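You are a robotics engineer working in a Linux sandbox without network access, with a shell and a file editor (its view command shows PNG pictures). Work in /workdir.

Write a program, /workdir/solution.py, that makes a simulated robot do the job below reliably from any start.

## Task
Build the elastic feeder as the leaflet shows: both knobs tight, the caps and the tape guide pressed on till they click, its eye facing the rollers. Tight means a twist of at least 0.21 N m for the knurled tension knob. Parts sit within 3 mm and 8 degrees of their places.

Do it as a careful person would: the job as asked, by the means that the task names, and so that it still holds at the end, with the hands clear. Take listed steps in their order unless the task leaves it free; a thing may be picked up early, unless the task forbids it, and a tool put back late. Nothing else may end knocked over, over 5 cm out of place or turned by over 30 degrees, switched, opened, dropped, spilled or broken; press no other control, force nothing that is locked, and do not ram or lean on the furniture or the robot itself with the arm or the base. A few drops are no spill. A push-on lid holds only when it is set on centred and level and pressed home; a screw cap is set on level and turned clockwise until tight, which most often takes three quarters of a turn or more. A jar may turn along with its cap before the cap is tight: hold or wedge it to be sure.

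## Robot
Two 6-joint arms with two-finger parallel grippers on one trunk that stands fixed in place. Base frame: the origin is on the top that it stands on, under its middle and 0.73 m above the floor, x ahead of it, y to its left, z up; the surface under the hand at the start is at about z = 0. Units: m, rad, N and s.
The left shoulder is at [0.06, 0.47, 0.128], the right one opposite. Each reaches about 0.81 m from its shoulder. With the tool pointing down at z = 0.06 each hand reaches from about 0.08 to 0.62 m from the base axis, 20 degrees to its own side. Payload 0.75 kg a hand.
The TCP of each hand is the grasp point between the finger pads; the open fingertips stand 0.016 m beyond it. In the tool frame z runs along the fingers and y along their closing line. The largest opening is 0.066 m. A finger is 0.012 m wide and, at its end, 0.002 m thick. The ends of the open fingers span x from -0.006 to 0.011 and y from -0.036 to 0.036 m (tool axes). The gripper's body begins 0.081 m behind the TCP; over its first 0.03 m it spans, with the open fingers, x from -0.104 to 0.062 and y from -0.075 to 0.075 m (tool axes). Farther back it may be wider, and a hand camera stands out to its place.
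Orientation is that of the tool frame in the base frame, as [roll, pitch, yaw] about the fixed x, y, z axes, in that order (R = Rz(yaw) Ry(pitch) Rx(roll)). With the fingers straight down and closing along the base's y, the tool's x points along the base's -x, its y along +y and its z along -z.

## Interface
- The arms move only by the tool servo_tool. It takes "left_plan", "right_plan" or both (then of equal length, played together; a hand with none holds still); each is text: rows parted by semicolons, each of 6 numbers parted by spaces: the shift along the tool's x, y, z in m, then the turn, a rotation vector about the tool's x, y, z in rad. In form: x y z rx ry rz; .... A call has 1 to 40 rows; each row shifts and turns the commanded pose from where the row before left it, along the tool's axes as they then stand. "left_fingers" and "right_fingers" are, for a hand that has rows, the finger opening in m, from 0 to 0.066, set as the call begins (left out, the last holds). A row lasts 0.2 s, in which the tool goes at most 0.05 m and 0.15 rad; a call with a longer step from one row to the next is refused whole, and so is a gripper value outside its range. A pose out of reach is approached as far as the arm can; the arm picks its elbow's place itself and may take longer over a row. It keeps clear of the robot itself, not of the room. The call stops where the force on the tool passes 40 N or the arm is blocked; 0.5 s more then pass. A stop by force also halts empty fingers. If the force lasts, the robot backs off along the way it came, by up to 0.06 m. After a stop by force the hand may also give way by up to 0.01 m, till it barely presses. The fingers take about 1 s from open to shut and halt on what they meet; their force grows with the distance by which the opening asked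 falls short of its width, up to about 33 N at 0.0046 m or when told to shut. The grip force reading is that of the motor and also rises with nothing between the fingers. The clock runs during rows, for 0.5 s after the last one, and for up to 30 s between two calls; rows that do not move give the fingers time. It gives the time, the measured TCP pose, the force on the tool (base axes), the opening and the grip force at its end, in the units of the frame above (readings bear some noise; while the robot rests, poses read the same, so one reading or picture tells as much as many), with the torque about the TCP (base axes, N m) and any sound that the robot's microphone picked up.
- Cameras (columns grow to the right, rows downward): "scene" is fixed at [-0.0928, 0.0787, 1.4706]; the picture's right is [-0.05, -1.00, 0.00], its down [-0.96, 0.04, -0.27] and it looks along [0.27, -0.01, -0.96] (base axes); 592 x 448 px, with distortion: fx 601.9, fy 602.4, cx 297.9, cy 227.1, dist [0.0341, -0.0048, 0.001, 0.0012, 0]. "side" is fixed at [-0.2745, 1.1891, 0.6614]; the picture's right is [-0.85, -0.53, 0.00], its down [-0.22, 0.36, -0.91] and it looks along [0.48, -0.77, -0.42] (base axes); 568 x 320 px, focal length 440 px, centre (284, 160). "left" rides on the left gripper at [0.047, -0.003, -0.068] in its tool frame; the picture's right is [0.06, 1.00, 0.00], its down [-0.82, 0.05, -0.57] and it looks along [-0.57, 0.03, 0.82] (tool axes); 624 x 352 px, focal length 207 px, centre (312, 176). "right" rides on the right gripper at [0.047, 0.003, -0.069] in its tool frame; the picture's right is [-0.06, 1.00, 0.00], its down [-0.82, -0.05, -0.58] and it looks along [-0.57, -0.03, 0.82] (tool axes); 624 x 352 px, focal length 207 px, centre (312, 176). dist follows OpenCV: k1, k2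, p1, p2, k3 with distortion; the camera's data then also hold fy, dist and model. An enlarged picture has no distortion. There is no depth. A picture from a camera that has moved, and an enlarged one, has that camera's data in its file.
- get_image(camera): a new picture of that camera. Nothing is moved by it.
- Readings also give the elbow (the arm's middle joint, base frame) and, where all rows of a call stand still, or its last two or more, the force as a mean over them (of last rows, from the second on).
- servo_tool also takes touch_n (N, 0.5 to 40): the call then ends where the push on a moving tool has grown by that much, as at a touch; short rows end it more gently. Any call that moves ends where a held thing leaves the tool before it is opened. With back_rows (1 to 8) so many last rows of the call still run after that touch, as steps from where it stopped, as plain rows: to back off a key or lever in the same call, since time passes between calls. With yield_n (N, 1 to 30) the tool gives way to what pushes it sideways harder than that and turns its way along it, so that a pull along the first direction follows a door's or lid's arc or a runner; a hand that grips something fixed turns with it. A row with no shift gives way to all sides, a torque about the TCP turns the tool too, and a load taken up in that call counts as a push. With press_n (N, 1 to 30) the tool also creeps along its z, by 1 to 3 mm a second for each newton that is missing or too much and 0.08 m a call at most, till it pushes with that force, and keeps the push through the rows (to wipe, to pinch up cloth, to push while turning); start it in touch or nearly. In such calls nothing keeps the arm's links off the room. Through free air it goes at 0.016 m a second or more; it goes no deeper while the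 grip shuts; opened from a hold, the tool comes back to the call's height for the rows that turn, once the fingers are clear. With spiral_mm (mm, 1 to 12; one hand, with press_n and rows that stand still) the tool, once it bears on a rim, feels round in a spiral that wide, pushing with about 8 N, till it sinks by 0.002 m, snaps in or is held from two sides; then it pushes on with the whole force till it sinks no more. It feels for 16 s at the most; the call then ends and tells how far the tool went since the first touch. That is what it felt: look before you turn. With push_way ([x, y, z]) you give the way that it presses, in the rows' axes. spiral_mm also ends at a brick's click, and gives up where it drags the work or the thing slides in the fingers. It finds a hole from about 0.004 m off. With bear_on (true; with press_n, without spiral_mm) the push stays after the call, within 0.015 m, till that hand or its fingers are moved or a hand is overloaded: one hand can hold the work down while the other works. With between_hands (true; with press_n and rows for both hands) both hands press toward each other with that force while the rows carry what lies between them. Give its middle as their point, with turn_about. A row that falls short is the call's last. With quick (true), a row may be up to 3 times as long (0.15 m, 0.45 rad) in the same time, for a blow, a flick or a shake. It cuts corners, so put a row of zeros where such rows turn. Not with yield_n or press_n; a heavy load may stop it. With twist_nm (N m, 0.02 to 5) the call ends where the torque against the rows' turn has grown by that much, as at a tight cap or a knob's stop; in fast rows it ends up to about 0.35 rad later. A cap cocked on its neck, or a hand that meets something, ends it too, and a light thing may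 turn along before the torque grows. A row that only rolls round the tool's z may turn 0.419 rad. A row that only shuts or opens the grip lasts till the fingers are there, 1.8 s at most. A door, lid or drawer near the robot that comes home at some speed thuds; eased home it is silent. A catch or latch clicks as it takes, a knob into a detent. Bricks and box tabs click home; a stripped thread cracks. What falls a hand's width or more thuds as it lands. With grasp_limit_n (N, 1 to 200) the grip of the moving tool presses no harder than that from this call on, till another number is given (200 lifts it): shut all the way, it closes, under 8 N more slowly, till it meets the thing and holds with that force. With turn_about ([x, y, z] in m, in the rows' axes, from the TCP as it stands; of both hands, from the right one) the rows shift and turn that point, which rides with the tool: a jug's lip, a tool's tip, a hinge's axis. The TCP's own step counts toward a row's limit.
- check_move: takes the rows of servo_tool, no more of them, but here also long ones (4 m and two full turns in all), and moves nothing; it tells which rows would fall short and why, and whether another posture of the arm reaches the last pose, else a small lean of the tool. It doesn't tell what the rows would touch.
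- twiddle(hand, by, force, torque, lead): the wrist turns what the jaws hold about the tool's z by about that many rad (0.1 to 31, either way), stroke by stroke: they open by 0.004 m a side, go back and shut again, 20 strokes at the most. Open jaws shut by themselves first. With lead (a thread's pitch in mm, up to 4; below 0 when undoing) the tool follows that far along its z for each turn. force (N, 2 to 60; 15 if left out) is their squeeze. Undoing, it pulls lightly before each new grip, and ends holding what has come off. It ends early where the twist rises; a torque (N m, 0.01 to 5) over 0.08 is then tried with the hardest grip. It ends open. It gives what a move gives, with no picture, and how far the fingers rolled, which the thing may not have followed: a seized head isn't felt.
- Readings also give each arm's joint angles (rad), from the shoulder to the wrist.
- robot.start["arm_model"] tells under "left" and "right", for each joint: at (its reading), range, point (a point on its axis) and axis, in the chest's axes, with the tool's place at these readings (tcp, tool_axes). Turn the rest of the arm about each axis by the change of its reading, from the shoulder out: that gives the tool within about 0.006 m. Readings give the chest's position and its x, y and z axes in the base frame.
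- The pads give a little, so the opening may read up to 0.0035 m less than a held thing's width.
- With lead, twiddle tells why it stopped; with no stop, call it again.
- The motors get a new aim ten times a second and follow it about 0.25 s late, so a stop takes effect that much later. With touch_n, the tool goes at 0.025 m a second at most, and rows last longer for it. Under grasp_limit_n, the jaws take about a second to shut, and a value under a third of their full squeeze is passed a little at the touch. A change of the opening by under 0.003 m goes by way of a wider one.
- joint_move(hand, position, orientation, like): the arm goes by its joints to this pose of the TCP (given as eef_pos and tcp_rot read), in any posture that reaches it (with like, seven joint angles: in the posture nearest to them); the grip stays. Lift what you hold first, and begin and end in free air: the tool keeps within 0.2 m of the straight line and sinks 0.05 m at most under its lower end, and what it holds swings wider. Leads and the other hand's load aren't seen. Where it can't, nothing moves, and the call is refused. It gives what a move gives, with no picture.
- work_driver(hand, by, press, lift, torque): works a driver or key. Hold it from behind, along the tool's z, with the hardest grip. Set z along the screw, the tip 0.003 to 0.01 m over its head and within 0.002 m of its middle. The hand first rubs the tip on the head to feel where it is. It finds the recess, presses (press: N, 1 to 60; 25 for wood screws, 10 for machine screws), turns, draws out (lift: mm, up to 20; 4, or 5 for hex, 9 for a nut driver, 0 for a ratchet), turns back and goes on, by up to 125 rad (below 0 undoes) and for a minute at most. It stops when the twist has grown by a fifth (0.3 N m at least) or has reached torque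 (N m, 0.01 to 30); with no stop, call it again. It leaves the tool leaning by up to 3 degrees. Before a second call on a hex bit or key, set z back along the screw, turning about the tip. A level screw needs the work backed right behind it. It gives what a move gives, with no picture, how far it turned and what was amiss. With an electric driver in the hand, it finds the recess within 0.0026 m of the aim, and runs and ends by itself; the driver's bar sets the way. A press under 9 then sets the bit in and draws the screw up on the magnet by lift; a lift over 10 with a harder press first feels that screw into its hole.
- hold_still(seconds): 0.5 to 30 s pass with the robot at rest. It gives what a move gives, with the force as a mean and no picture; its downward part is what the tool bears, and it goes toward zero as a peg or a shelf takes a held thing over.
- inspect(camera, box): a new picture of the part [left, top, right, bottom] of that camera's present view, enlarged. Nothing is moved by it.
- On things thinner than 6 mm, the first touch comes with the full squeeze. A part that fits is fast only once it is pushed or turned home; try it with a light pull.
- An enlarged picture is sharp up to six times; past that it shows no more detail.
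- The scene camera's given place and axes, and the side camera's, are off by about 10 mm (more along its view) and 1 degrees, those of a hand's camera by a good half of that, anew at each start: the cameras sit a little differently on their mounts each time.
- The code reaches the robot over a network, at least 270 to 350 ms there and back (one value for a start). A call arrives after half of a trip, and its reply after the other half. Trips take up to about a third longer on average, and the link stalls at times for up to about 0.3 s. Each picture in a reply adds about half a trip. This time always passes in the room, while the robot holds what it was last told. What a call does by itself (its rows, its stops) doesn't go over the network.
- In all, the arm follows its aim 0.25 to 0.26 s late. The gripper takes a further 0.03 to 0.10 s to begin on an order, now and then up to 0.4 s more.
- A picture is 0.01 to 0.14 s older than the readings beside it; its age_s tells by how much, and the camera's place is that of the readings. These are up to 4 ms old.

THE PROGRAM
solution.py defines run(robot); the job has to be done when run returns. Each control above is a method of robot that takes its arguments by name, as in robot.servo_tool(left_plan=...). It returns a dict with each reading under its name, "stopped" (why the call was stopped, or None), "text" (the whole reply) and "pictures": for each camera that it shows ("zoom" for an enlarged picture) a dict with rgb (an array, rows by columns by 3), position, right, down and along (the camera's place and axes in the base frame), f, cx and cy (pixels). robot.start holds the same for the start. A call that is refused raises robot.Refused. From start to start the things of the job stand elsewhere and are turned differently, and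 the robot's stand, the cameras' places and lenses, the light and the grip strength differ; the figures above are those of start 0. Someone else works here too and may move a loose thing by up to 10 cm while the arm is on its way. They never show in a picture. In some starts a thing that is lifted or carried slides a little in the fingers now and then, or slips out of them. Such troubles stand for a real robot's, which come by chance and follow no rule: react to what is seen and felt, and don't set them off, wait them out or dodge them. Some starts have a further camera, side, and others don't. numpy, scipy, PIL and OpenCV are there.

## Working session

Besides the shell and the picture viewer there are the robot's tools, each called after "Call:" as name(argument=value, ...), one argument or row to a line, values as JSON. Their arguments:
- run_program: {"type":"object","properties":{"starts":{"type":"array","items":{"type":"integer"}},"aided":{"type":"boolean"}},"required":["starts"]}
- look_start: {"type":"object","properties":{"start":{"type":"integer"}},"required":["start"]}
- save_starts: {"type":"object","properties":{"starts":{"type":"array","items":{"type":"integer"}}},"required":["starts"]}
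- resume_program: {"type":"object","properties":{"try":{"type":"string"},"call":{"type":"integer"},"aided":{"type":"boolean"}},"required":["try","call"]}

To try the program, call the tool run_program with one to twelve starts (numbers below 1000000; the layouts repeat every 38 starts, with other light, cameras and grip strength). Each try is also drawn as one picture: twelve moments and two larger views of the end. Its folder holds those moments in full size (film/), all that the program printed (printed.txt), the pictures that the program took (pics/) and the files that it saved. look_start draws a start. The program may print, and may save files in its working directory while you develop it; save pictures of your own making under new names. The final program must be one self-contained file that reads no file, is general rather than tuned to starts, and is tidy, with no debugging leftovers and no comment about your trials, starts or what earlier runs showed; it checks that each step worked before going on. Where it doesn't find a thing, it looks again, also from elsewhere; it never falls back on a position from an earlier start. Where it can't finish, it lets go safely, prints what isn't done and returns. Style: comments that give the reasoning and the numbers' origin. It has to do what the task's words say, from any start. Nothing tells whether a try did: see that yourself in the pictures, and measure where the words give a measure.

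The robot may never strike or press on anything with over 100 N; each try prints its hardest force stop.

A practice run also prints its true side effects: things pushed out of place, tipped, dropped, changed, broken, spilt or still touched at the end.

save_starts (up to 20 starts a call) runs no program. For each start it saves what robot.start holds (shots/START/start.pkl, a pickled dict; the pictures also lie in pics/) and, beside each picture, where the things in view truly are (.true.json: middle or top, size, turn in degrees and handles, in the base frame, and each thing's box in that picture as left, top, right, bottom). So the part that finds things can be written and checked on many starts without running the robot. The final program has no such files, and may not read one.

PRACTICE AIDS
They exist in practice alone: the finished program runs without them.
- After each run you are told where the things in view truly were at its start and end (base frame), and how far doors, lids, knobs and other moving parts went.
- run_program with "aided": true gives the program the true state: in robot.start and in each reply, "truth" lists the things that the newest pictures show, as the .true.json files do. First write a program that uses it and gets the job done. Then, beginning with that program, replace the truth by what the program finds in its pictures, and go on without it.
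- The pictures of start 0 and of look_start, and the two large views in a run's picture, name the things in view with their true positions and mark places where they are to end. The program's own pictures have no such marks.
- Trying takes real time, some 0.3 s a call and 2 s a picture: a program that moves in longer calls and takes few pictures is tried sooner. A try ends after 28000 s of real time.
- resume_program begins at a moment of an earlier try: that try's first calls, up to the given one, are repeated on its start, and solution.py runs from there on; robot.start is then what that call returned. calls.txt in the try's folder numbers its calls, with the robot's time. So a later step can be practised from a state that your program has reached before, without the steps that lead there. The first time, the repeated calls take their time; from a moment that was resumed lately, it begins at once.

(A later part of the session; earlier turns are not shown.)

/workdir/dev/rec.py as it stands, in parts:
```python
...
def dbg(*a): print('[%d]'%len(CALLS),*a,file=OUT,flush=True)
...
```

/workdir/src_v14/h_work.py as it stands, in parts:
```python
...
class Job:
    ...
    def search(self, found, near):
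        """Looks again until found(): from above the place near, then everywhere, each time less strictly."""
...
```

```bash
cd /workdir && cat src/c_arm.py
```

```text
# ---------------------------------------------------------------- self-calibration

# Each joint's gear has about this much play, which no calibration removes.
PLAY = np.array([0.12, 0.06, 0.06, 0.12, 0.12, 0.13]) * DEG
# The corners of the open fingertips that are next to the camera, in the tool frame.
FINGER_CORNERS = np.array([[9.3, -33, 15], [9.3, 33, 15]]) * MM


class Calibration:
    """A Kalman filter over both arms' joint offsets, both hand cameras' mounts and the base's place.

    The readings are off by degrees, but by a steady angle in each joint, and every look at the base
    tells where the camera truly is.
    """
    START = {"left": 0, "right": 12}

    def __init__(self):
        arm = np.r_[np.array([1.5, 1.2, 1.2, 4, 2.5, 3]) * DEG, [7 * MM] * 3, [0.6 * DEG] * 3]
        self.x = np.zeros(27)
        self.covariance = np.diag(np.r_[arm, arm, 1, 1, 1] ** 2)
        self.given_mount = {}

    def offsets(self, side, x=None):
        return (self.x if x is None else x)[self.START[side]:][:6]

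    def mount(self, side, x=None):
        return self.given_mount[side] @ small((self.x if x is None else x)[self.START[side] + 6:][:6])

    def camera(self, side, q, x=None):
        return forward(side, q + self.offsets(side, x)) @ self.mount(side, x)

    @property
    def base(self):
        return on_table(*self.x[24:])

    def place_base(self, place, spread):
        """Forgets where the base was and takes it to be at place (x, y, yaw), give or take spread."""
        self.x[24:] = place
        self.covariance[24:], self.covariance[:, 24:] = 0, 0
        self.loosen_base(spread)

    def loosen_base(self, spread):
        self.covariance[24:, 24:] += np.diag(np.array([spread, spread, spread / BASE_HALF[0]]) ** 2)

    def expect_base(self, side, q):
        """The base's pose in this camera, its slope against the state, and the covariance from play."""
        def pose(x, play=0):
            return inverse(self.camera(side, q + play, x)) @ on_table(*x[24:])

        guess = pose(self.x)
        H = slope(lambda x: six_of(inverse(guess) @ pose(x)), self.x)
        G = H[:, self.START[side]:][:, :6] * PLAY
        return guess, H, G @ G.T + np.diag([0.1 * MM] * 3 + [0.02 * DEG] * 3) ** 2

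    def update(self, miss, H, noise):
        gain = self.covariance @ H.T @ np.linalg.inv(H @ self.covariance @ H.T + noise)
        self.x = self.x + gain @ miss
        self.covariance = self.covariance - gain @ H @ self.covariance
        self.covariance = (self.covariance + self.covariance.T) / 2

    def see_base(self, side, q, picture, reach):
        """Learns from a picture of the base; returns where this camera sees it, or None."""
        guess, H, play = self.expect_base(side, q)
        expected = H @ self.covariance @ H.T + play
        fit = fit_base(picture, guess, expected + np.diag([2 * MM, 2 * MM, 0, 0, 0, 0.5 * DEG]) ** 2, reach)
        if fit is None:
            return None
        pose, information, prior = fit
        # The fit leans on the guess; taking that pull out again leaves what the picture alone says.
        alone = np.linalg.inv(information + prior * 1e-3)
        step = six_of(inverse(guess) @ pose)
        miss = step + alone @ prior @ step
        surprise = miss @ np.linalg.solve(expected + alone, miss)
        if surprise > 25:
            # Far more than chance gives for six numbers: the base, which is loose, has moved.
            self.loosen_base(5 * MM)
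        self.update(miss, H, alone + play)
        #D dbg('base', side, 'surprise %.1f' % surprise, (self.x[24:] * [1e3, 1e3, 1 / DEG]).round(1), (six_of(inverse(self.base) @ picture.pose @ pose) / np.repeat([MM, DEG], 3)).round(1))
        return pose

    def see_fingers(self, side, pictures):
        """Learns from where the open fingertips show. Views of the base leave the mount a few mm off along the fingers."""
        def corners(x):
            return pictures[0].pixels(apply(inverse(self.mount(side, x)), FINGER_CORNERS))

        # Only the fingers are dark in every view. In green they have a quarter of the wood's light, the base over half.
        green = np.max([picture.rgb[..., 1] for picture in pictures], 0)
        guess, seen = corners(self.x), []
        for middle, inward in zip(guess, (0.75, -0.75)):
            at = middle + np.mgrid[-40:40:0.25, -40:40:0.25].T
            light = pictures[0].sample(at, green)
            dark = light <= 0.75 * np.percentile(light, 3) + 0.25 * np.percentile(light, 75)
            seen.append(at[dark][np.argmax(at[dark] @ [inward, -1])])
        miss, H, noise = (seen - guess).ravel(), slope(lambda x: corners(x).ravel(), self.x), np.eye(4) * 0.4 ** 2
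        # A miss far beyond chance means that something else was taken for a finger.
        #D dbg('fingers', side, miss.round(1), 'surprise %.1f' % (miss @ np.linalg.solve(H @ self.covariance @ H.T + noise, miss)))
        if miss @ np.linalg.solve(H @ self.covariance @ H.T + noise, miss) < 100:
            self.update(miss, H, noise)


# ---------------------------------------------------------------- moving an arm

def friction_lag(q, direction):
    """How far each joint's reading stays from its command after a move in the given directions (+1, -1).

    The shoulder's and elbow's friction grows with the weight that they hold up, and they sag.
    """
    elbow_arm = FOREARM * np.sin(q[1] + q[2])
    shoulder_arm = 0.306 * np.sin(q[1] + 0.2) + elbow_arm
    rising = np.array([-0.0024, 0.005, 0.0, -0.002, -0.002, -0.0037])
    falling = np.array([0.0024, 0.008 + 0.078 * shoulder_arm, 0.042 * elbow_arm, 0.002, 0.002, 0.0037])
    return np.where(direction > 0, rising, falling)


# A joint is only turned back for more than this, since crossing its friction costs some accuracy.
WORTH_TURNING = np.array([1, 3, 2, 0.3, 0.3, 0.3]) / 1000
# The joints' stiffness in N m per rad, from pressing on the base and on a tight knob.
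STIFFNESS = np.array([61, 320, 280, 111, 53, 15])


class Arm:
    """Moves one arm in true poses: it allows for the readings' offsets and for the joints' friction.

    aim: the joint readings wanted. command: the robot's commanded pose, which the rows shift.
    trim: what this arm has been found to need on top of that (outward, sideways, up, roll).
    """

    def __init__(self, robot, side, calibration):
        self.robot, self.side, self.calibration = robot, side, calibration
        self.lens = Picture(robot.get_image(camera=side)["pictures"][side])
        start = forward(side, self.counted(robot.start["arm_model"][side]["at"]))
        calibration.given_mount[side] = inverse(start) @ self.lens.pose
        self.sounds, self.woods = [], []
        self.direction, self.trim = np.ones(6), np.zeros(4)
        self.take(robot.start)
        self.lose_track()
        # What the hand holds, and the tool's pose in that part's frame.
        self.load, self.grip = None, None

    def counted(self, angles):
        """The third reading stands for no joint, and the left arm counts its waist and rolls the other way."""
        return np.delete(angles, 2) * ([-1, 1, 1, -1, 1, -1] if self.side == "left" else 1)

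    def take(self, reply):
        self.reply, self.width = reply, reply[self.side + "_grip_width"]
        read = frame(reply[self.side + "_eef_pos"], Rotation.from_euler("xyz", reply[self.side + "_tcp_rot"]).as_matrix())
        # Pose and joints are about equally noisy, 0.3 mm at the hand.
        self.q = (joints_for(self.side, read) + self.counted(reply[self.side + "_joint angles"])) / 2
        self.sounds += re.findall("snap|pop", str(reply.get("heard")))
        self.hitch = reply.get("stopped") or "out of reach" in reply["text"] and "a pose was out of reach"

    def lose_track(self):
        """After a hitch the robot commands about the measured pose, but may have backed off by a centimetre."""
        self.aim = self.farthest = self.q
        self.command, self.lost, self.landed = self.command_for(self.q), True, False

    @property
    def pose(self):
        return forward(self.side, self.q + self.calibration.offsets(self.side))

    @property
    def aimed_pose(self):
        return forward(self.side, self.aim + self.calibration.offsets(self.side))

    @property
    def twist(self):
        """The torque against a clockwise turn. It is the wrist motor's own, so it has little friction in it."""
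        return -forward(self.side, self.q)[:3, 2] @ self.reply[self.side + "_torque"]

    @property
    def tip(self):
        """The point that matters, in the tool frame: the foot of a held part, else the TCP."""
        return inverse(self.grip)[:3, 3] if self.load else np.zeros(3)

    @property
    def give(self):
        """How far the joints' softness lets the tip shift sideways for each newton that pushes it up."""
        levers = slope(lambda q: apply(forward(self.side, q), self.tip), self.q)
        return levers / STIFFNESS @ levers[2] * [1, 1, 0]

    def holds(self, part):
        # The pads give, and a waist is narrower than the rim.
        return -6 * MM < self.width - 2 * part.shape.radius < 2 * MM

    def readings_at(self, pose):
        return joints_for(self.side, pose) - self.calibration.offsets(self.side)

    def readings_near(self, pose):
        """The readings at pose or, if that is out of reach, at a pose close to it."""
        q = joints_for(self.side, pose, LEAST_BEND) - self.calibration.offsets(self.side)
        return np.clip(q, JOINT_LOW - 0.04, JOINT_HIGH + 0.04)

    def reaches(self, pose):
        q = self.readings_at(pose)
        return bool((q > JOINT_LOW).all() and (q < JOINT_HIGH).all())

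    def command_for(self, aim):
        """The pose to command so that the joints come to rest at these readings."""
        command = forward(self.side, aim - friction_lag(aim, self.direction) + np.r_[np.zeros(5), self.trim[3]])
        return shifted(command, about_z(aim[0]) @ self.trim[:3])

    def path_through(self, poses, step, start=None):
        """Joint readings along straight lines through the poses; the wrist rolls the way that its range allows."""
        path, offsets = [self.aim if start is None else start], self.calibration.offsets(self.side)
        for pose in poses:
            first, last = path[-1], self.readings_near(pose)
            origin = forward(self.side, first + offsets)[:3, 3]
            count = int(max(np.linalg.norm(pose[:3, 3] - origin) / step, abs(last - first).max() / 0.11)) + 1
            for share in np.arange(1, count + 1) / count:
                between = forward(self.side, first + (last - first) * share + offsets)
                between[:3, 3] = origin + (pose[:3, 3] - origin) * share
                path.append(self.readings_near(between))
        return path[1:]

    def aim_at(self, aim):
        """Makes these readings the aim and notes which joints turn back for them; returns the pose to command."""
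        onward = (aim - self.farthest) * self.direction
        self.aim, self.farthest, self.landed = aim, np.where((onward > 0) | (onward < -WORTH_TURNING), aim, self.farthest), False
        self.direction = np.where(onward < -WORTH_TURNING, -self.direction, self.direction)
        return self.command_for(aim)

    def follow(self, path, fingers=None, rest=0, **options):
        """Plays a path of joint readings, each commanded ahead by its friction."""
        self.play([row for aim in path for row in self.rows_to(self.aim_at(aim))] + [np.zeros(6)] * rest, fingers, **options)

    def rows_to(self, command):
        step = six_of(inverse(self.command) @ command)
        count = int(max(np.linalg.norm(step[:3]) / 0.049, np.linalg.norm(step[3:]) / 0.149)) + 1
        if abs(step[:5]).max() < 2e-5:
            # A row that only rolls may be longer.
            step[:5], count = 0, int(abs(step[5]) / 0.41) + 1
        self.command = command
        return [np.r_[turn_by(step[3:] * k / count).T @ step[:3], step[3:]] / count for k in range(count)]

    def play(self, rows, fingers=None, **options):
        if fingers is not None:
            options[self.side + "_fingers"] = float(np.clip(fingers, 0, 0.066))
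        for first in range(0, len(rows), 40):
            plan = "; ".join(" ".join("%.6f" % v for v in row) for row in rows[first:first + 40])
            self.take(self.robot.servo_tool(**{self.side + "_plan": plan}, **options))
            #D note_move(self, self.reply, rows, options)
            if self.hitch:
                return self.lose_track()

    def go(self, pose, step, **options):
        self.follow(self.path_through([pose], step), **options)

    def set_fingers(self, opening):
        """Opens or shuts on the spot; five still rows give the fingers their second."""
        self.play([np.zeros(6)] * 5, opening)

    def push(self, force):
        """Leans on what is under the hand. Each joint aims past by its share, so no force goes sideways."""
        lever = slope(lambda q: forward(self.side, q + self.calibration.offsets(self.side))[2, 3:], self.aim)[0]
        rows = [self.rows_to(self.command_for(self.aim - share * force * lever / STIFFNESS)) for share in (0.6, 0.8, 1)]
        self.play(sum(rows, []) + [np.zeros(6)] * 3)

    def ease(self):
        """Takes a push off by aiming at the height reached, with no joint turning back: that could pull."""
        self.farthest = self.readings_at(shifted(self.aimed_pose, UP * (self.pose - self.aimed_pose)[2, 3]))
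        self.follow([self.farthest], rest=1)

    def miss(self, pose):
        """What the tip lacks to be where pose has it, in the trim's terms."""
        shift = apply(pose, self.tip) - apply(self.pose, self.tip)
        return np.r_[about_z(-self.aim[0]) @ shift, turn_of(inverse(self.pose) @ pose)[2]]

    def lower(self, pose):
        """A pose under the present one, leant about the tip by up to 2 degrees if that keeps the shoulder from turning back.

        A stretched arm sinks by its elbow while its shoulder lifts, and a lifting shoulder gives way to any push.
        """
        pivot = frame(apply(pose, self.tip), about_z(self.aim[0]))

        def leant(angle):
            return pivot @ frame(turn=about_y(angle)) @ inverse(pivot) @ pose

        shoulder = self.readings_at(pose)[1]
        if shoulder >= self.aim[1]:
            return pose
        return leant(np.clip(0.01 * (self.aim[1] - shoulder) / (self.readings_at(leant(0.01))[1] - shoulder), -2 * DEG, 2 * DEG))

    def land(self, pose, way=(), fingers=None):
        """Comes to pose from above and from one side, always alike: then the hand stops within 0.3 mm of where
        it stopped before, while small corrections on the spot get lost in the joints' friction and play."""
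        above = joints_for(self.side, shifted(pose, about_z(heading(pose[:3, 3] - SHOULDER[self.side])) @ [0, -6 * MM, 12 * MM]))
        # The shoulder has to come from above even where the elbow alone would do.
        above[1] = min(above[1], joints_for(self.side, pose)[1] - 0.01)
        above = forward(self.side, above)
        if way:
            self.follow(self.path_through([*way, above], 0.03), fingers, rest=1)
        else:
            self.jump(above)
        if not self.hitch:
            self.jump(pose)
        self.landed = not self.hitch
        # The shoulder sinks while it waits, so the height is learnt at once.
        self.trim[2] = np.clip(self.trim[2] + 0.8 * self.landed * self.miss(self.aimed_pose)[2], -0.012, 0.012)

    def settle(self, pose, within):
        """Unless the hand is within that much of pose, lands there, mending the last miss; returns whether it moved."""
        outward, sideways, up, roll = self.miss(pose)
        # The roll counts as a length on the bridge.
        if np.linalg.norm([outward, sideways, roll * 0.03]) < within and abs(up) < 2.5 * MM \
                and np.linalg.norm(turn_of(inverse(self.pose) @ pose)) < 2 * DEG:
            return False
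        self.trim = np.clip(self.trim + self.landed * self.miss(self.aimed_pose) * [0.9, 0.9, 0, 0.9], -0.02, 0.02)
        self.land(pose)
        return True

    def rise(self, by):
        self.go(shifted(self.aimed_pose, UP * by), step=0.015)

    def jump(self, pose):
        """Goes by the joints to pose, which over a few centimetres is straight enough.

        Rows each leave a little error in the robot's commanded pose; this sets it exactly.
        """
        command = self.aim_at(self.readings_near(pose))
        like = np.insert(self.counted(np.insert(joints_for(self.side, command), 2, 0)), 2, 0)
        try:
            self.take(self.robot.joint_move(hand=self.side, position=command[:3, 3].tolist(), like=like.tolist(),
                                            orientation=Rotation.from_matrix(command[:3, :3]).as_euler("xyz").tolist()))
        except self.robot.Refused:
            # Rows get as near as the arm can.
            return self.play(self.rows_to(command))
        #D note_move(self, self.reply, [], {})
        self.command, self.lost = command, False
        if self.hitch:
            self.lose_track()

    def look(self, box=None):
        """A picture from this hand (box: a part of it, enlarged) with the camera's calibrated pose."""
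        if box is None:
            reply = self.robot.get_image(camera=self.side)
        else:
            reply = self.robot.inspect(camera=self.side, box=[int(v) for v in box])
        picture = Picture(reply["pictures"][self.side if box is None else "zoom"])
        # The arm creeps on after a move, so the joints are taken from the picture's own pose.
        self.q = joints_for(self.side, picture.pose @ inverse(self.calibration.given_mount[self.side]))
        picture.pose = self.calibration.camera(self.side, self.q)
        wood = picture.wood_colour() if box is None else None
        if wood is not None:
            self.woods.append(wood)
        picture.balance(np.median(self.woods, 0) if self.woods else np.log(picture.rgb.mean((0, 1)) + 5))
        #D note_picture(picture, self)
        return picture

    def zoom_on(self, shape, pose, slack):
        """An enlarged picture of a shape at this pose, with slack round it."""
        camera = self.calibration.camera(self.side, self.q)
        local = apply(inverse(camera) @ pose, hull(shape))
        at, size = self.lens.pixels(local), self.lens.size
        low, high = at.min(0), at.max(0)
        # Pictures stay sharp up to six times.
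        half = np.clip((((high - low) / 2 + slack * self.lens.focal / local[:, 2].mean()) / size).max(), 1 / 12, 1 / 2) * size
        middle = np.clip((low + high) / 2, half, size - half)
        return self.look(np.r_[middle - half, middle + half].round())


class Overview:
    """The fixed camera over the table; its given pose is corrected once the hands know where the base is."""

    def __init__(self, robot):
        self.robot, self.correction, self.wood = robot, np.eye(4), None

    def look(self, box=None):
        if box is None:
            picture = Picture(self.robot.get_image(camera="scene")["pictures"]["scene"])
            wood = picture.wood_colour()
            self.wood = np.log(picture.rgb.mean((0, 1)) + 5) if wood is None else wood
        else:
            picture = Picture(self.robot.inspect(camera="scene", box=[int(v) for v in box])["pictures"]["zoom"])
        picture.pose = self.correction @ picture.pose
        picture.balance(self.wood)
        #D note_picture(picture, None)
        return picture

    def tiles(self, whole, places):
        """Enlarged pictures that cover these places; they overlap by more than a part's size."""
        at, size, overlap = whole.project(places), whole.size / 2.6, 30
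        at = at[whole.shows(at)]
        if len(at):
            low, high = at.min(0), np.maximum(at.max(0), at.min(0) + size)
            counts = np.ceil((high - low - overlap) / (size - overlap) - 1e-6).astype(int)
            for x in np.linspace(low[0], high[0] - size[0], counts[0]):
                for y in np.linspace(low[1], high[1] - size[1], counts[1]):
                    corner = np.minimum([x, y], whole.size - size)
                    if ((at > corner + overlap / 2) & (at < corner + size - overlap / 2)).all(1).any():
                        yield self.look(np.r_[corner, corner + size])
```

```bash
cd /workdir && sed -n 250,500p src/h_work.py
```

```text
        for reach, sideways, lean, spread in ((2 * MM, 2 * MM, 3 * DEG, near), (9 * MM, 1 * MM, 33 * DEG, far)):
            picture = arm.zoom_on(part.shape, arm.pose @ inverse(grip), reach + 3 * MM)
            tool = inverse(picture.pose) @ arm.pose
            steps = steps_of(span(reach, MM), span(sideways, MM), span(reach, MM), 0, span(lean, 3 * DEG), 0)
            pose, score = fit_shape(picture, part.shape, tool @ inverse(grip), steps, spread, grip @ frame((0, 0, 8 * MM)))
            #D note_fit('hand', part, picture, pose, score, 0); d = six_of(grip @ inverse(tool) @ pose); dbg('load', part.kind, ((inverse(tool) @ pose)[:3, 3] / MM).round(1), 'moved', (d[:3] / MM).round(1), (d[3:] / DEG).round(1), round(score, 2))
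            if score > best:
                pose = turn_to_eye(picture, pose, 20 * DEG) if part.kind == "guide" else pose
                # Each look builds on the last, so the frame is made square again, or rounding errors would multiply.
                arm.grip = small(six_of(inverse(pose) @ tool))
                part.crispness, best = score, score + 0.03
            if score > usual:
                break
        return best > CRISP[part.kind]

    def see_base(self, arm):
        """The base's pose as this hand sees it now; what is left of the arm's errors is then the same for both."""
        picture = arm.look()
        self.calibration.loosen_base(0.3 * MM)
        pose = self.calibration.see_base(arm.side, arm.q, picture, 14)
        if pose is None:
            self.base_lost = True
            raise Setback("the base isn't where it was")
        return self.calibration.camera(arm.side, arm.q) @ pose

    def see_on_pin(self, arm, part, base, highest):
        """A part's frame on the base if it shows on its pin with its foot no higher than that, else None."""
        step, lowest = part.step, part.step.seat[2, 3] - 3 * MM
        middle = base @ step.at((lowest + highest) / 2)
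        picture = arm.zoom_on(part.shape, middle, (highest - lowest) / 3 + 4 * MM)
        # The pin holds it to within half a millimetre sideways.
        steps = steps_of(span(0.6 * MM, 0.6 * MM), span(0.6 * MM, 0.6 * MM), span((highest - lowest) / 2, 0.7 * MM), 0, 0, 0)
        pose, score = fit_shape(picture, part.shape, inverse(picture.pose) @ middle, steps,
                                [0.4 * MM, 0.4 * MM, 0.1, 0.005, 0.005, 0.005 * (part.kind == "bridge")])
        found = inverse(base) @ picture.pose @ (turn_to_eye(picture, pose, 90 * DEG) if part.kind == "guide" else pose)
        #D note_fit('pin', part, picture, pose, score, 0, inverse(picture.pose) @ base @ step.seat); dbg('on pin', part.kind, ((found - step.seat)[:3, 3] / MM).round(1), 'yaw %.1f' % (heading(found[:, 0]) / DEG), round(score, 2))
        # What lies under a part has edges much like its own.
        if score < max(CRISP[part.kind], 0.39) or np.linalg.norm((found - step.seat)[:2, 3]) > 3 * MM:
            return None
        return frame(found[:3, 3], about_z(heading(found[:, 0])))

    # ------------------------------------------------------------ taking and putting down

    def grasp(self, arm, part, grip, pose, locate):
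        """Lines the open fingers up just over a part, goes down and shuts them.

        locate() measures the part's pose anew; the last one is returned.
        """
        for _ in range(3):
            for _ in range(3):
                if not arm.settle(shifted(pose @ grip, UP * (rise_over(part) + 6 * MM)), 1.2 * MM):
                    break
                self.check(arm)
                pose = locate()
            arm.jump(arm.lower(pose @ grip))
            if 1.2 * MM < -arm.miss(pose @ grip)[2] < 6 * MM and not arm.hitch:
                arm.jump(arm.lower(shifted(arm.aimed_pose, UP * arm.miss(pose @ grip)[2])))
            self.check(arm)
            # A little too high, the fingertips may be on the table; on a part they would be 6 mm too high at least.
            outward, sideways, up, _ = arm.miss(pose @ grip)
            if np.hypot(outward, sideways) < 2.5 * MM and abs(up) < 3.5 * MM:
                break
            arm.rise(rise_over(part) + 0.012)
        else:
            raise Setback("the fingers don't get down round the %s" % part.kind)
        # A click may come at any time from here on, even from the fingers' shutting.
        arm.sounds.clear()
        self.shut_on(arm, part)
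        arm.load, arm.grip, part.crispness = part, inverse(pose) @ arm.pose, 0.0
        return pose

    def shut_on(self, arm, part):
        opening = arm.width
        arm.set_fingers(0)
        if not arm.holds(part):
            arm.set_fingers(opening)
            raise Setback("the fingers missed the %s" % part.kind)

    def approach(self, carry, winding):
        """Brings the open hand over a loose part and sees that the plan still holds; returns the part's pose."""
        arm, part = carry.arm, carry.part
        planned = part.pose
        above = shifted(part.pose @ carry.grip, UP * max(rise_over(part) + 0.03, 0.065))
        self.travel(arm, above, opening_for(part, carry.source.gap))
        self.table.absorb(arm.look(), around(part.position, 0.1))
        if part not in self.table.loose:
            raise Setback("the %s has gone" % part.kind)
        pose = self.see_loose(arm, part, 10 * MM)
        if part.winding != winding:
            raise Setback("this spool isn't the %s one" % winding)
        site = Surroundings(self.table, part).site(part.pose, carry.source.gap)
        turned = abs(turn_of(inverse(planned) @ part.pose)[2])
        if site.cost(arm, carry.grip) > carry.source.cost(arm, carry.grip) + 2.5 or turned > 0.3:
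            raise Setback("things lie otherwise than planned")
        return pose

    def pick(self, carry, pose):
        arm, part = carry.arm, carry.part
        self.grasp(arm, part, carry.grip, pose, lambda: self.see_loose(arm, part, 4 * MM))
        self.table.loose.remove(part)
        # From here on the frame is the part's own, turned so that it ends square with its target's.
        arm.grip, part.lean = inverse(attitude(part.shape, part.lean)) @ frame(turn=about_z(carry.spin)) @ arm.grip, 0
        self.see_load(arm)

    def lay_flat(self, carry, pose):
        """Tips a bridge that stands on its edge over with the shut fingers, toward the side that has more room."""
        arm, part, shape = carry.arm, carry.part, SHAPES["bridge"]
        reliefs = Surroundings(self.table, part).reliefs
        # It rolls over one of its lower edges, so its middle moves by both half widths.
        flat = max((part.pose @ frame((sign * (part.shape.radius + shape.radius), 0, 0)) for sign in (-1, 1)),
                   key=lambda place: sum((relief.gaps(apply(place, shape.foot)) >= 0).sum() for relief in reliefs))
        # At 15 mm the fingertips push well above its middle, and pass over it once it is down.
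        tool, way = shifted(pose @ carry.grip, UP * (15 - TIP_HEIGHT[part.kind]) * MM), (flat - part.pose)[:3, 3]
        arm.set_fingers(0)
        arm.land(shifted(tool, -way))
        self.check(arm)
        arm.go(shifted(tool, way / 2), step=3 * MM, rest=2)
        # The next approach sees whether it has fallen.
        part.shape, part.pose, part.doubtful = shape, flat, True
        self.check(arm)
        arm.rise(0.04)

    def release(self, arm, gap):
        """Lets go. The push is taken off first, or the hand would lurch down as it opens."""
        part = arm.load
        arm.ease()
        arm.load = None
        arm.set_fingers(opening_for(part, gap))

    def put_down(self, arm, site, grip):
        """Puts the held part down at a site, with the hand as the grip that was planned for there has it."""
        part, place, tool = arm.load, site.pose[:3, 3], site.pose @ grip
        # Something may have been moved there. The view is from the side, since the load hides what is under it.
        view = self.view_of(arm, place, 0.12, 0.2, yaw=np.copysign(1.3, -arm.aim[5]))
        if view is not None:
            self.travel(arm, view)
            self.table.absorb(arm.look(), around(place, 0.03))
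            if self.table.relief(8 * MM, [part]).headroom(apply(site.pose, part.shape.foot)) < 0:
                raise Setback("the place for the %s is taken" % part.kind)
        self.travel(arm, shifted(tool, UP * 0.07))
        self.see_load(arm)
        # A part that has tipped in the fingers is levelled if there is room for that; else it rights itself on the table.
        if np.linalg.norm(turn_of(inverse(grip) @ arm.grip)) < 0.6 and np.isfinite(site.cost(arm, arm.grip)):
            tool = site.pose @ arm.grip
        tool = shifted(tool, -UP * apply(tool, np.vstack([TIPS, apply(inverse(arm.grip), hull(part.shape))]))[:, 2].min())
        arm.land(shifted(tool, UP * 0.012))
        self.check(arm)
        arm.go(arm.lower(tool), step=4 * MM, rest=1)
        arm.push(3)
        if (arm.pose - tool)[2, 3] > 6 * MM:
            raise Setback("the %s didn't get down to the table" % part.kind)
        part.left_at(arm.pose @ inverse(arm.grip))
        self.release(arm, site.gap)
        self.table.loose.append(part)
        arm.rise(rise_over(part) + 0.02)

    def put_aside(self, arm):
        """Puts the held part down at whichever free place nearby suits the way that it is held."""
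        part = arm.load
        self.table.assign(part, None)
        sites = Surroundings(self.table, part).free_sites([arm.pose[:3, 3], SHOULDER[arm.side]])
        options = [(site.cost(arm, grip) + surcharge, yaw, site, grip) for site in sites
                   for yaw in ([0, np.pi] if part.kind in ORIENTED else np.arange(0, 360, 20) * DEG)
                   for grip, surcharge in ((frame(turn=about_z(yaw)) @ arm.grip, 0),
                                           (grip_on(part, yaw + yaw_of(arm.grip), 0), 10))]
        cost, yaw, site, grip = min(options, key=lambda option: option[0], default=(np.inf, 0, None, None))
        if not np.isfinite(cost):
            raise Unfinished("there is no place to put the %s down" % part.kind)
        arm.grip = frame(turn=about_z(yaw)) @ arm.grip
        self.put_down(arm, site, grip)

    # ------------------------------------------------------------ fitting a part

    def offset(self, arm, step):
        """Looks at the held part and the base: the base's pose, the part's worst miss sideways, and its height."""
        if not self.see_load(arm):
            raise Setback("the %s can't be made out in the hand" % step.kind)
        base = self.see_base(arm)
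        pose, bores = inverse(base) @ arm.pose @ inverse(arm.grip), arm.load.shape.bores * [1, 1, 0]
        miss = np.linalg.norm((apply(pose, bores) - apply(step.seat, bores))[:, :2], axis=1).max()
        #D dbg('offset', ((pose - step.seat)[:2, 3] / MM).round(2), 'miss %.2f' % (miss / MM), 'over entry %.1f' % ((pose[2, 3] - step.entry) / MM), (turn_of(pose) / DEG).round(1))
        return base, miss, pose[2, 3]

    @staticmethod
    def felt_height(arm, base):
        return (inverse(base) @ arm.pose @ inverse(arm.grip))[2, 3]

    def line_up(self, arm, step, aside):
        """Brings the held part to 6 mm over its pin's tip, and aside; returns the base's pose, or None if it isn't in line."""
        # A bore is 0.5 mm wider in radius than its pin, and the bevels lead in as much again.
        for within in np.array([0.6, 0.6, 0.6, 0.6, 0.8, 0.8, 1.0]) * MM:
            base = self.offset(arm, step)[0]
            seated = base @ step.at(step.rest) @ arm.grip
            room = self.table.relief(0, [arm.load]).headroom(apply(seated, hand_points(arm.width)))
            if not arm.reaches(seated) or room < -5 * MM:
                raise Setback("the %s sits too badly in the fingers" % step.kind)
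            if not arm.settle(shifted(base @ step.at(step.entry + 6 * MM) @ arm.grip, aside), within):
                return base
            self.check(arm)
        return None

    def thread(self, arm, step):
        """Lines the held part up over its pin and lowers it onto the tip; returns the base's pose."""
        self.table.assign(arm.load, step)
        self.hint = apply(self.calibration.base, step.at(0)[:3, 3])
        self.travel(arm, self.calibration.base @ step.at(step.entry + 0.018) @ arm.grip)
        for push in (1.2, 2.4, -0.4):
            # A push on a bevel makes the arm give way sideways, so the aim lies against that by a newton or two.
            # While it sinks, the hand also creeps on by 0.2 mm the way that the waist last turned.
            aside = -push * arm.give - about_z(arm.aim[0])[:, 1] * 0.2 * MM
            base = self.line_up(arm, step, aside)
            if base is None:
                continue
            # On the tip it would stay 6 mm short; the arm is soft enough for that to do no harm.
            arm.jump(arm.lower(shifted(base @ step.at(step.entry - 6 * MM) @ arm.grip, aside)))
            self.check(arm)
            blocked = self.felt_height(arm, base) > step.entry - 2 * MM
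            #D dbg('entered', step.kind, '%.1f' % ((self.felt_height(arm, base) - step.entry) / MM), 'BLOCKED' if blocked else '')
            # A click in the pause for a picture would go unheard.
            if step.clicks and not blocked:
                return base
            base, miss, height = self.offset(arm, step)
            # A knob sinks only half as far as the others, so it has to be better in line to count as on.
            margin = (1.6 if step.kind == "knob" else 3) * MM
            if miss < margin and height < step.entry - margin:
                return base
            arm.rise(0.018)
            self.check(arm)
        raise Setback("the %s won't go onto the pin" % step.kind)

    def pass_ledge(self, arm, step, base):
        """Takes the held part from a spindle's thread onto its shank; False if it stays caught on the ledge between."""
        def at(height, aside=0.0):
            return shifted(base @ step.at(LEDGE + height) @ arm.grip, aside)

        way = []
        for first in np.arange(7) * 1.2:
            arm.follow(arm.path_through([*way, arm.lower(at(-5 * MM))], 4 * MM), rest=1)
            #D dbg('ledge', step.kind, round(first / 1.2), '%.1f' % ((self.felt_height(arm, base) - LEDGE) / MM))
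            if arm.hitch or self.felt_height(arm, base) < LEDGE - 2.5 * MM:
                return not arm.hitch
            # It only passes within 0.5 mm of the middle. So it is lifted off, and swept across the middle in a star
            # while it sinks slowly; each point is held for two rows, since the arm follows a row late.
            star = [at(height, about_z(first + 2.75 * k)[:, 0] * 2 * MM) for k, height in enumerate(np.linspace(1, -2.5, 7) * MM)]
            way = [at(2 * MM), *np.repeat(star, 2, axis=0)]
        return False

    def slide_down(self, arm, step, base):
        """Takes the held part down its pin; False if it sticks on the way."""
        if step.rest < LEDGE - 5 * MM < self.felt_height(arm, base) and not self.pass_ledge(arm, step, base):
            return False
```

```bash
cd /workdir && ls runs | tail -30; cat dev/lg.sh dev/sum.sh; grep -c BLOCKED runs/041_start*/dbg.txt
```

```text
037_start309
037_start310
037_start311
037_start312
037_start313
037_start314
038_start315
038_start316
038_start319
038_start321
038_start323
038_start324
038_start325
038_start326
038_start327
038_start330
038_start331
038_start335
039_start327
040_start327
041_start315
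041_start317
041_start318
041_start319
041_start320
041_start322
041_start328
041_start329
041_start332
041_start333
#!/bin/bash
# lg.sh run from to [nomoves]
awk -F'[][]' -v a=$2 -v b=$3 '$2>=a && $2<=b' /workdir/runs/$1/dbg.txt | { [ -n "$4" ] && grep -vE "$4" || cat; } | cut -c1-135 | sed -E 's/ +/ /g; s/\[ /[/g; s/ \]/]/g'
#!/bin/bash
for d in /workdir/runs/$1_start*; do echo "--- $d"; grep -E 'SETBACK|REFUSED|UNFIN|BLOCKED|FAILED|Trace|Error|turned.*True|on pin guide|leans' $d/dbg.txt | sed -E 's/ +/ /g; s/(leans [a-z ]+\[[^]]*\]).*/\1/' | cut -c1-140; echo "snaps: $(grep -cE "pressed (cap|guide).*snap" $d/dbg.txt)"; done
runs/041_start315/dbg.txt:0
runs/041_start317/dbg.txt:0
runs/041_start318/dbg.txt:0
runs/041_start319/dbg.txt:1
runs/041_start320/dbg.txt:2
runs/041_start322/dbg.txt:1
runs/041_start328/dbg.txt:4
runs/041_start329/dbg.txt:0
runs/041_start332/dbg.txt:0
runs/041_start333/dbg.txt:0
```

```bash
cd /workdir && grep -B9 BLOCKED runs/041_start3{19,20,22,28}/dbg.txt | grep -vE 'move|servo|joint' | sed -E 's/runs\/041_start//; s/\/dbg.txt//; s/ +/ /g; s/\[ /[/g; s/ \]/]/g' | cut -c1-140; grep fingers runs/041*/dbg.txt | sed -E 's/runs\/041_start//; s/\/dbg.txt//; s/ +/ /g' | grep surprise
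```

```text
319-[121] base left surprise 2.1 [207.4 182. -15.9] [1.5 1. 0. -0. -0.2 0.2]
319-[121] offset [-0.16 -1.65] miss 1.66 over entry 21.2 [0.1 -0. -0.4]
319-[122] . l 0 [265. 161. 92.] err [1.9 -0.1 -0.7] F [2. -2. -0.] w 29.9 t [1. 1. -2. -3.] 
319-[123] . l 0 [270. 164. 81.] err [1.9 -0. 0.4] F [1. 0. 1.] w 30.0 t [1. 1. -2. -3.] 
319-[125] base left surprise 1.3 [207.5 182. -15.9] [1. 0.6 0. -0. -0.1 0.1]
319-[125] offset [-0.53 0.14] miss 0.55 over entry 5.8 [0.2 -0. -0.2]
319-[126] . l 0 [272. 162. 76.] err [3.3 -2.6 7.3] F [-1. 3. 13.] w 30.0 t [1. 1. -2. -3.] 
319:[126] entered large roller 1.3 BLOCKED
--
320-[72] base right surprise 4.7 [335.7 73.7 1.3] [2.3 -0.7 0.7 0.1 -0.1 -0.1]
320-[72] offset [-1.95 0.31] miss 1.97 over entry 11.6 [-0.3 0.5 0.5]
320-[73] . r 0 [407. 30. 98.] err [0.1 0.6 -7.] F [0. -0. -2.] w 22.6 t [2. -0. 0. 2.] 
320-[74] . r 0 [403. 34. 89.] err [1.6 0.8 -0.8] F [-1. 0. 1.] w 22.6 t [2. -0. 0. 2.] 
320-[76] base right surprise 2.1 [335.7 73.8 1.3] [1.5 -0.2 0.6 0.1 -0.1 -0.2]
320-[76] offset [-0.32 -0.81] miss 0.87 over entry 5.7 [-0.4 0.3 -0.]
320-[77] . r 0 [403. 34. 83.] err [1.7 1.3 4.8] F [-4. -5. 14.] w 22.7 t [2. -0. 1. 2.] 
320:[77] entered small roller -1.2 BLOCKED
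--
320-[157] base left surprise 6.2 [335.3 74.4 1.2] [-0.6 -0.5 -0.1 0. 0.2 -0.1]
320-[157] offset [-0.48 0.23] miss 0.53 over entry 20.6 [0. -0.3 0.5]
320-[158] . l 0 [393. 115. 101.] err [0.3 0.8 -0.2] F [1. 0. 2.] w 22.7 t [0. 0. -1. -1.] 
320-[159] . l 0 [397. 118. 89.] err [-0.1 -0.6 -0.1] F [-0. -1. 2.] w 22.7 t [0. 0. -1. -1.] 
320-[161] base left surprise 2.1 [335.3 74.4 1.1] [-0.7 -0.2 0.3 -0. 0.1 -0.1]
320-[161] offset [-0.52 0.63] miss 0.82 over entry 4.9 [0.2 0.3 -0.1]
320-[162] . l 0 [399. 117. 85.] err [2.1 -1.5 7.2] F [-3. 2. 10.] w 22.7 t [0. 0. -1. -1.] 
320:[162] entered small roller 1.2 BLOCKED
--
322-[371] base left surprise 0.2 [424.4 -0.9 -98.5] [0.2 0. -0.1 -0. -0. -0.]
322-[371] offset [-0.81 -0.3] miss 0.87 over entry 3.7 [-0.3 0.3 -0.]
322-[372] . l 0 [435. 14. 149.] err [2.1 0.2 -1.3] F [0. 0. -1.] w 30.8 t [1. 1. 0. -1.] 
322-[373] . l 0 [439. 18. 130.] err [1.1 0.4 0.2] F [1. -1. 1.] w 30.8 t [1. 1. 0. -1.] 
322-[375] base left surprise 0.1 [424.4 -0.9 -98.5] [0.1 -0. -0.1 -0. -0. -0.]
322-[375] offset [0.04 -0.29] miss 0.29 over entry 4.8 [-0.4 0. 0.]
322-[376] . l 0 [439. 17. 123.] err [1.3 -0.6 4.6] F [0. 1. 14.] w 30.9 t [1. 1. 0. -1.] 
322:[376] entered pad -1.4 BLOCKED
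--
328-[128] base left surprise 1.8 [230.7 67.7 -145.4] [-0.6 -0.8 -0.1 -0. -0. 0.]
328-[128] offset [-0.07 -2.02] miss 2.02 over entry 5.0 [-0.2 0.3 0.1]
328-[129] . l 0 [174. 29. 86.] err [1.9 -0.6 -3.6] F [0. 0. -2.] w 30.5 t [1. 1. -1. 1.] 
328-[130] . l 0 [179. 31. 78.] err [0.9 -0.5 0.7] F [-1. -2. 0.] w 30.5 t [1. 1. -1. 1.] 
328-[132] base left surprise 1.5 [230.6 68. -145.4] [-0.3 -0.7 -0.1 0. -0. 0.]
328-[132] offset [-0.51 -0.45] miss 0.68 over entry 4.4 [0. 0.4 0.1]
328-[133] . l 0 [180. 28. 74.] err [1.9 -3.4 8.1] F [0. 4. 16.] w 30.5 t [1. 1. -2. 1.] 
328:[133] entered large roller 2.1 BLOCKED
--
328-[355] base left surprise 2.0 [229. 67.8 -145.4] [-0.2 0.3 -0. 0.1 0.1 -0.]
328-[355] offset [-1.36 -0.48] miss 1.44 over entry 4.8 [0.1 0. -0.2]
328-[356] . l 0 [314. 108. 138.] err [1.1 -0.7 -2.2] F [1. -0. -2.] w 30.2 t [0. -0. -2. 0.] 
328-[357] . l 0 [318. 112. 128.] err [-0.1 -0.6 0.3] F [-0. -0. 1.] w 30.2 t [0. -0. -2. 0.] 
328-[359] base left surprise 3.1 [229.1 67.8 -145.4] [-0.3 0.3 -0. 0.1 0.1 0.]
328-[359] offset [0.59 -0.56] miss 0.82 over entry 4.8 [0.1 0.1 -0.2]
328-[360] . l 0 [318. 113. 125.] err [-0. -0. 9.2] F [-3. 4. 21.] w 30.2 t [0. -0. -2. 0.] 
328:[360] entered pad 3.2 BLOCKED
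--
328-[369] base left surprise 1.1 [229.1 67.9 -145.4] [-0.4 0.3 -0. 0. 0.1 0.]
328-[369] offset [1.58 -1.03] miss 1.88 over entry 4.9 [-0.1 -0.1 -0.2]
328-[370] . l 0 [313. 109. 137.] err [0.4 -0.3 -3.5] F [-0. 0. -2.] w 30.0 t [0. 1. -2. -2.] 
328-[371] . l 0 [318. 112. 127.] err [-0. -0.4 -0.1] F [0. 1. 1.] w 30.0 t [0. 1. -2. -2.] 
328-[373] base left surprise 1.4 [229.1 67.8 -145.3] [-0.3 0.2 -0.2 0. 0.1 0.]
328-[373] offset [0.37 -0.75] miss 0.84 over entry 4.7 [-0.3 -0. 0.3]
328-[374] . l 0 [318. 113. 125.] err [0.6 -0. 9.1] F [-4. 3. 20.] w 30.0 t [0. 1. -2. -2.] 
328:[374] entered pad 3.0 BLOCKED
--
328-[379] base left surprise 2.3 [229.1 67.8 -145.4] [0. -0. -0. 0. 0.1 -0.1]
328-[379] offset [-0.91 -0.25] miss 0.94 over entry 13.0 [0.1 -0.1 0.3]
328-[380] . l 0 [314. 108. 138.] err [1.3 -0.2 -2.4] F [1. -1. -1.] w 30.0 t [0. 1. -2. -2.] 
328-[381] . l 0 [319. 112. 127.] err [1. -0. -0.4] F [0. -0. 1.] w 30.0 t [0. 1. -2. -2.] 
328-[383] base left surprise 1.8 [229.1 67.8 -145.4] [-0.2 0.2 -0.2 0. 0.1 -0.]
328-[383] offset [-0.2 0.22] miss 0.30 over entry 4.6 [0.1 0.2 -0.1]
328-[384] . l 0 [319. 112. 125.] err [1.1 0.1 9.3] F [-2. 2. 20.] w 30.0 t [0. 1. -2. -2.] 
328:[384] entered pad 3.3 BLOCKED
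315:[25] fingers left [-3.8 2.2 1.2 2.5] surprise 8.1
315:[42] fingers right [-2.2 3. 1.2 2. ] surprise 6.2
317:[25] fingers left [-2.5 4.2 5. 4.2] surprise 24.7
317:[42] fingers right [ 1.8 2.8 -1.2 1.8] surprise 6.4
318:[24] fingers left [0. 2.5 3.2 1.5] surprise 10.9
318:[42] fingers right [-0.5 0.2 -1.5 -0.5] surprise 1.8
319:[24] fingers left [ 2.2 -3. 0.5 -1.5] surprise 5.6
319:[42] fingers right [ 3.2 -9.2 -3.8 -10.8] surprise 34.1
320:[24] fingers left [ 0.8 2.2 -2.2 2. ] surprise 5.8
320:[42] fingers right [ 4. -5.8 -5.8 -6.2] surprise 29.2
322:[25] fingers left [ 0.8 -1. 0.2 -1.5] surprise 0.9
322:[43] fingers right [-2.2 1. -0.5 0.8] surprise 2.3
328:[24] fingers left [ 4. -6. -1.8 -5.2] surprise 13.4
328:[42] fingers right [ 2.8 -2. -2.2 -2. ] surprise 7.2
329:[25] fingers left [-0.2 3. 2. 2. ] surprise 4.6
329:[42] fingers right [ 0.5 -1.5 -0.8 -1.2] surprise 1.2
332:[25] fingers left [-0.2 1.2 -0.8 3.2] surprise 4.3
332:[43] fingers right [ 0. 0.8 -0.8 0.5] surprise 0.6
333:[25] fingers left [ 2.2 -2.2 -2.5 -3.5] surprise 6.8
333:[42] fingers right [ 1.5 -4. 0. -2.8] surprise 4.5
```

```bash
cd /workdir && cat > dev/y1.py <<'E'
import re,glob,sys,numpy as np
from collections import defaultdict
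for run in ['032','033','037','038','041']:
    zs=defaultdict(list); ent=[]; bl=[]; pr=defaultdict(list); first=defaultdict(list)
    for f in sorted(glob.glob('runs/%s_start*/dbg.txt'%run)):
        fresh=False
        for l in open(f):
            m=re.search(r'measure (.*?) \[.* z (-?[\d.]+) ',l)
            if m: zs[m[1]].append(float(m[2])); fresh=True
            m=re.search(r'entered (.*?) (-?[\d.]+) ?(BLOCKED)?',l)
            if m: (bl if m[3] else ent).append(float(m[2]))
            m=re.search(r'pressed (.*?) height (-?[\d.]+)',l)
            if m: pr[m[1]].append(float(m[2]))
            m=re.search(r'load (.*?) \[.*moved \[(.*?)\]',l)
            if m and fresh: first[m[1]].append(np.fromstring(m[2],sep=' ')); fresh=False
    print(run,len(ent),'blocked',bl)
    print('  pressed',{k:(round(np.median(v),1),round(np.std(np.clip(v,-4,4)),1)) for k,v in pr.items()})
    a=np.vstack([np.array(v) for v in first.values()])
    print('  first move', a.mean(0).round(2), np.percentile(abs(a),[50,90],axis=0).round(2).tolist())
E
python dev/y1.py 2>&1 | sed 's/np.float64//g'
```

```text
032 170 blocked [-0.3, -0.3, -0.2]
  pressed {'small roller': ((0.1), (0.3)), 'large roller': ((-0.1), (0.2)), 'bridge': ((0.5), (0.4)), 'cap': ((-0.1), (0.4)), 'guide': ((-0.4), (0.6)), 'pad': ((0.6), (0.5)), 'plate': ((-0.3), (0.3)), 'spool': ((0.4), (0.3)), 'collar': ((0.0), (0.2)), 'knob': ((-0.6), (0.3))}
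  first move [0.05 0.42 0.09] [[0.5, 0.7, 0.2], [1.3, 1.59, 0.7]]
033 169 blocked [-1.9]
  pressed {'small roller': ((0.0), (0.4)), 'large roller': ((-0.3), (0.9)), 'bridge': ((0.2), (0.4)), 'cap': ((-0.0), (0.4)), 'guide': ((-0.3), (1.0)), 'pad': ((0.2), (0.9)), 'plate': ((-0.6), (1.0)), 'spool': ((0.3), (1.0)), 'collar': ((-0.2), (0.5)), 'knob': ((-0.6), (0.5))}
  first move [ 0.08  0.09 -0.12] [[0.5, 0.5, 0.2], [1.47, 1.4, 1.0]]
037 206 blocked [0.4]
  pressed {'small roller': ((0.0), (0.8)), 'large roller': ((-0.3), (0.3)), 'bridge': ((0.3), (0.4)), 'cap': ((-0.2), (0.7)), 'guide': ((-0.3), (0.5)), 'pad': ((0.0), (0.5)), 'plate': ((-0.4), (0.5)), 'spool': ((0.4), (0.4)), 'collar': ((-0.0), (0.3)), 'knob': ((-0.7), (1.0))}
  first move [-0.06  0.2  -0.12] [[0.6, 0.65, 0.3], [1.6, 1.6, 0.9]]
038 198 blocked [-0.8]
  pressed {'small roller': ((-0.0), (0.4)), 'large roller': ((-0.4), (0.5)), 'bridge': ((0.6), (0.5)), 'cap': ((-0.2), (0.4)), 'guide': ((-0.5), (0.6)), 'pad': ((-0.1), (0.7)), 'plate': ((-0.4), (0.6)), 'spool': ((0.4), (0.3)), 'collar': ((-0.3), (0.3)), 'knob': ((-0.8), (0.4))}
  first move [ 0.06  0.09 -0.09] [[0.5, 0.5, 0.2], [1.3, 1.3, 0.7]]
041 169 blocked [1.3, -1.2, 1.2, -1.4, 2.1, 3.2, 3.0, 3.3]
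  pressed {'small roller': ((-0.4), (0.6)), 'large roller': ((-0.2), (0.8)), 'bridge': ((0.1), (0.5)), 'cap': ((-0.2), (0.5)), 'guide': ((-0.2), (0.7)), 'pad': ((0.3), (1.5)), 'plate': ((-0.3), (0.8)), 'spool': ((0.4), (0.6)), 'collar': ((-0.3), (0.6)), 'knob': ((-0.7), (1.0))}
  first move [ 0.04  0.29 -0.02] [[0.4, 0.45, 0.2], [1.3, 1.4, 0.9]]
```

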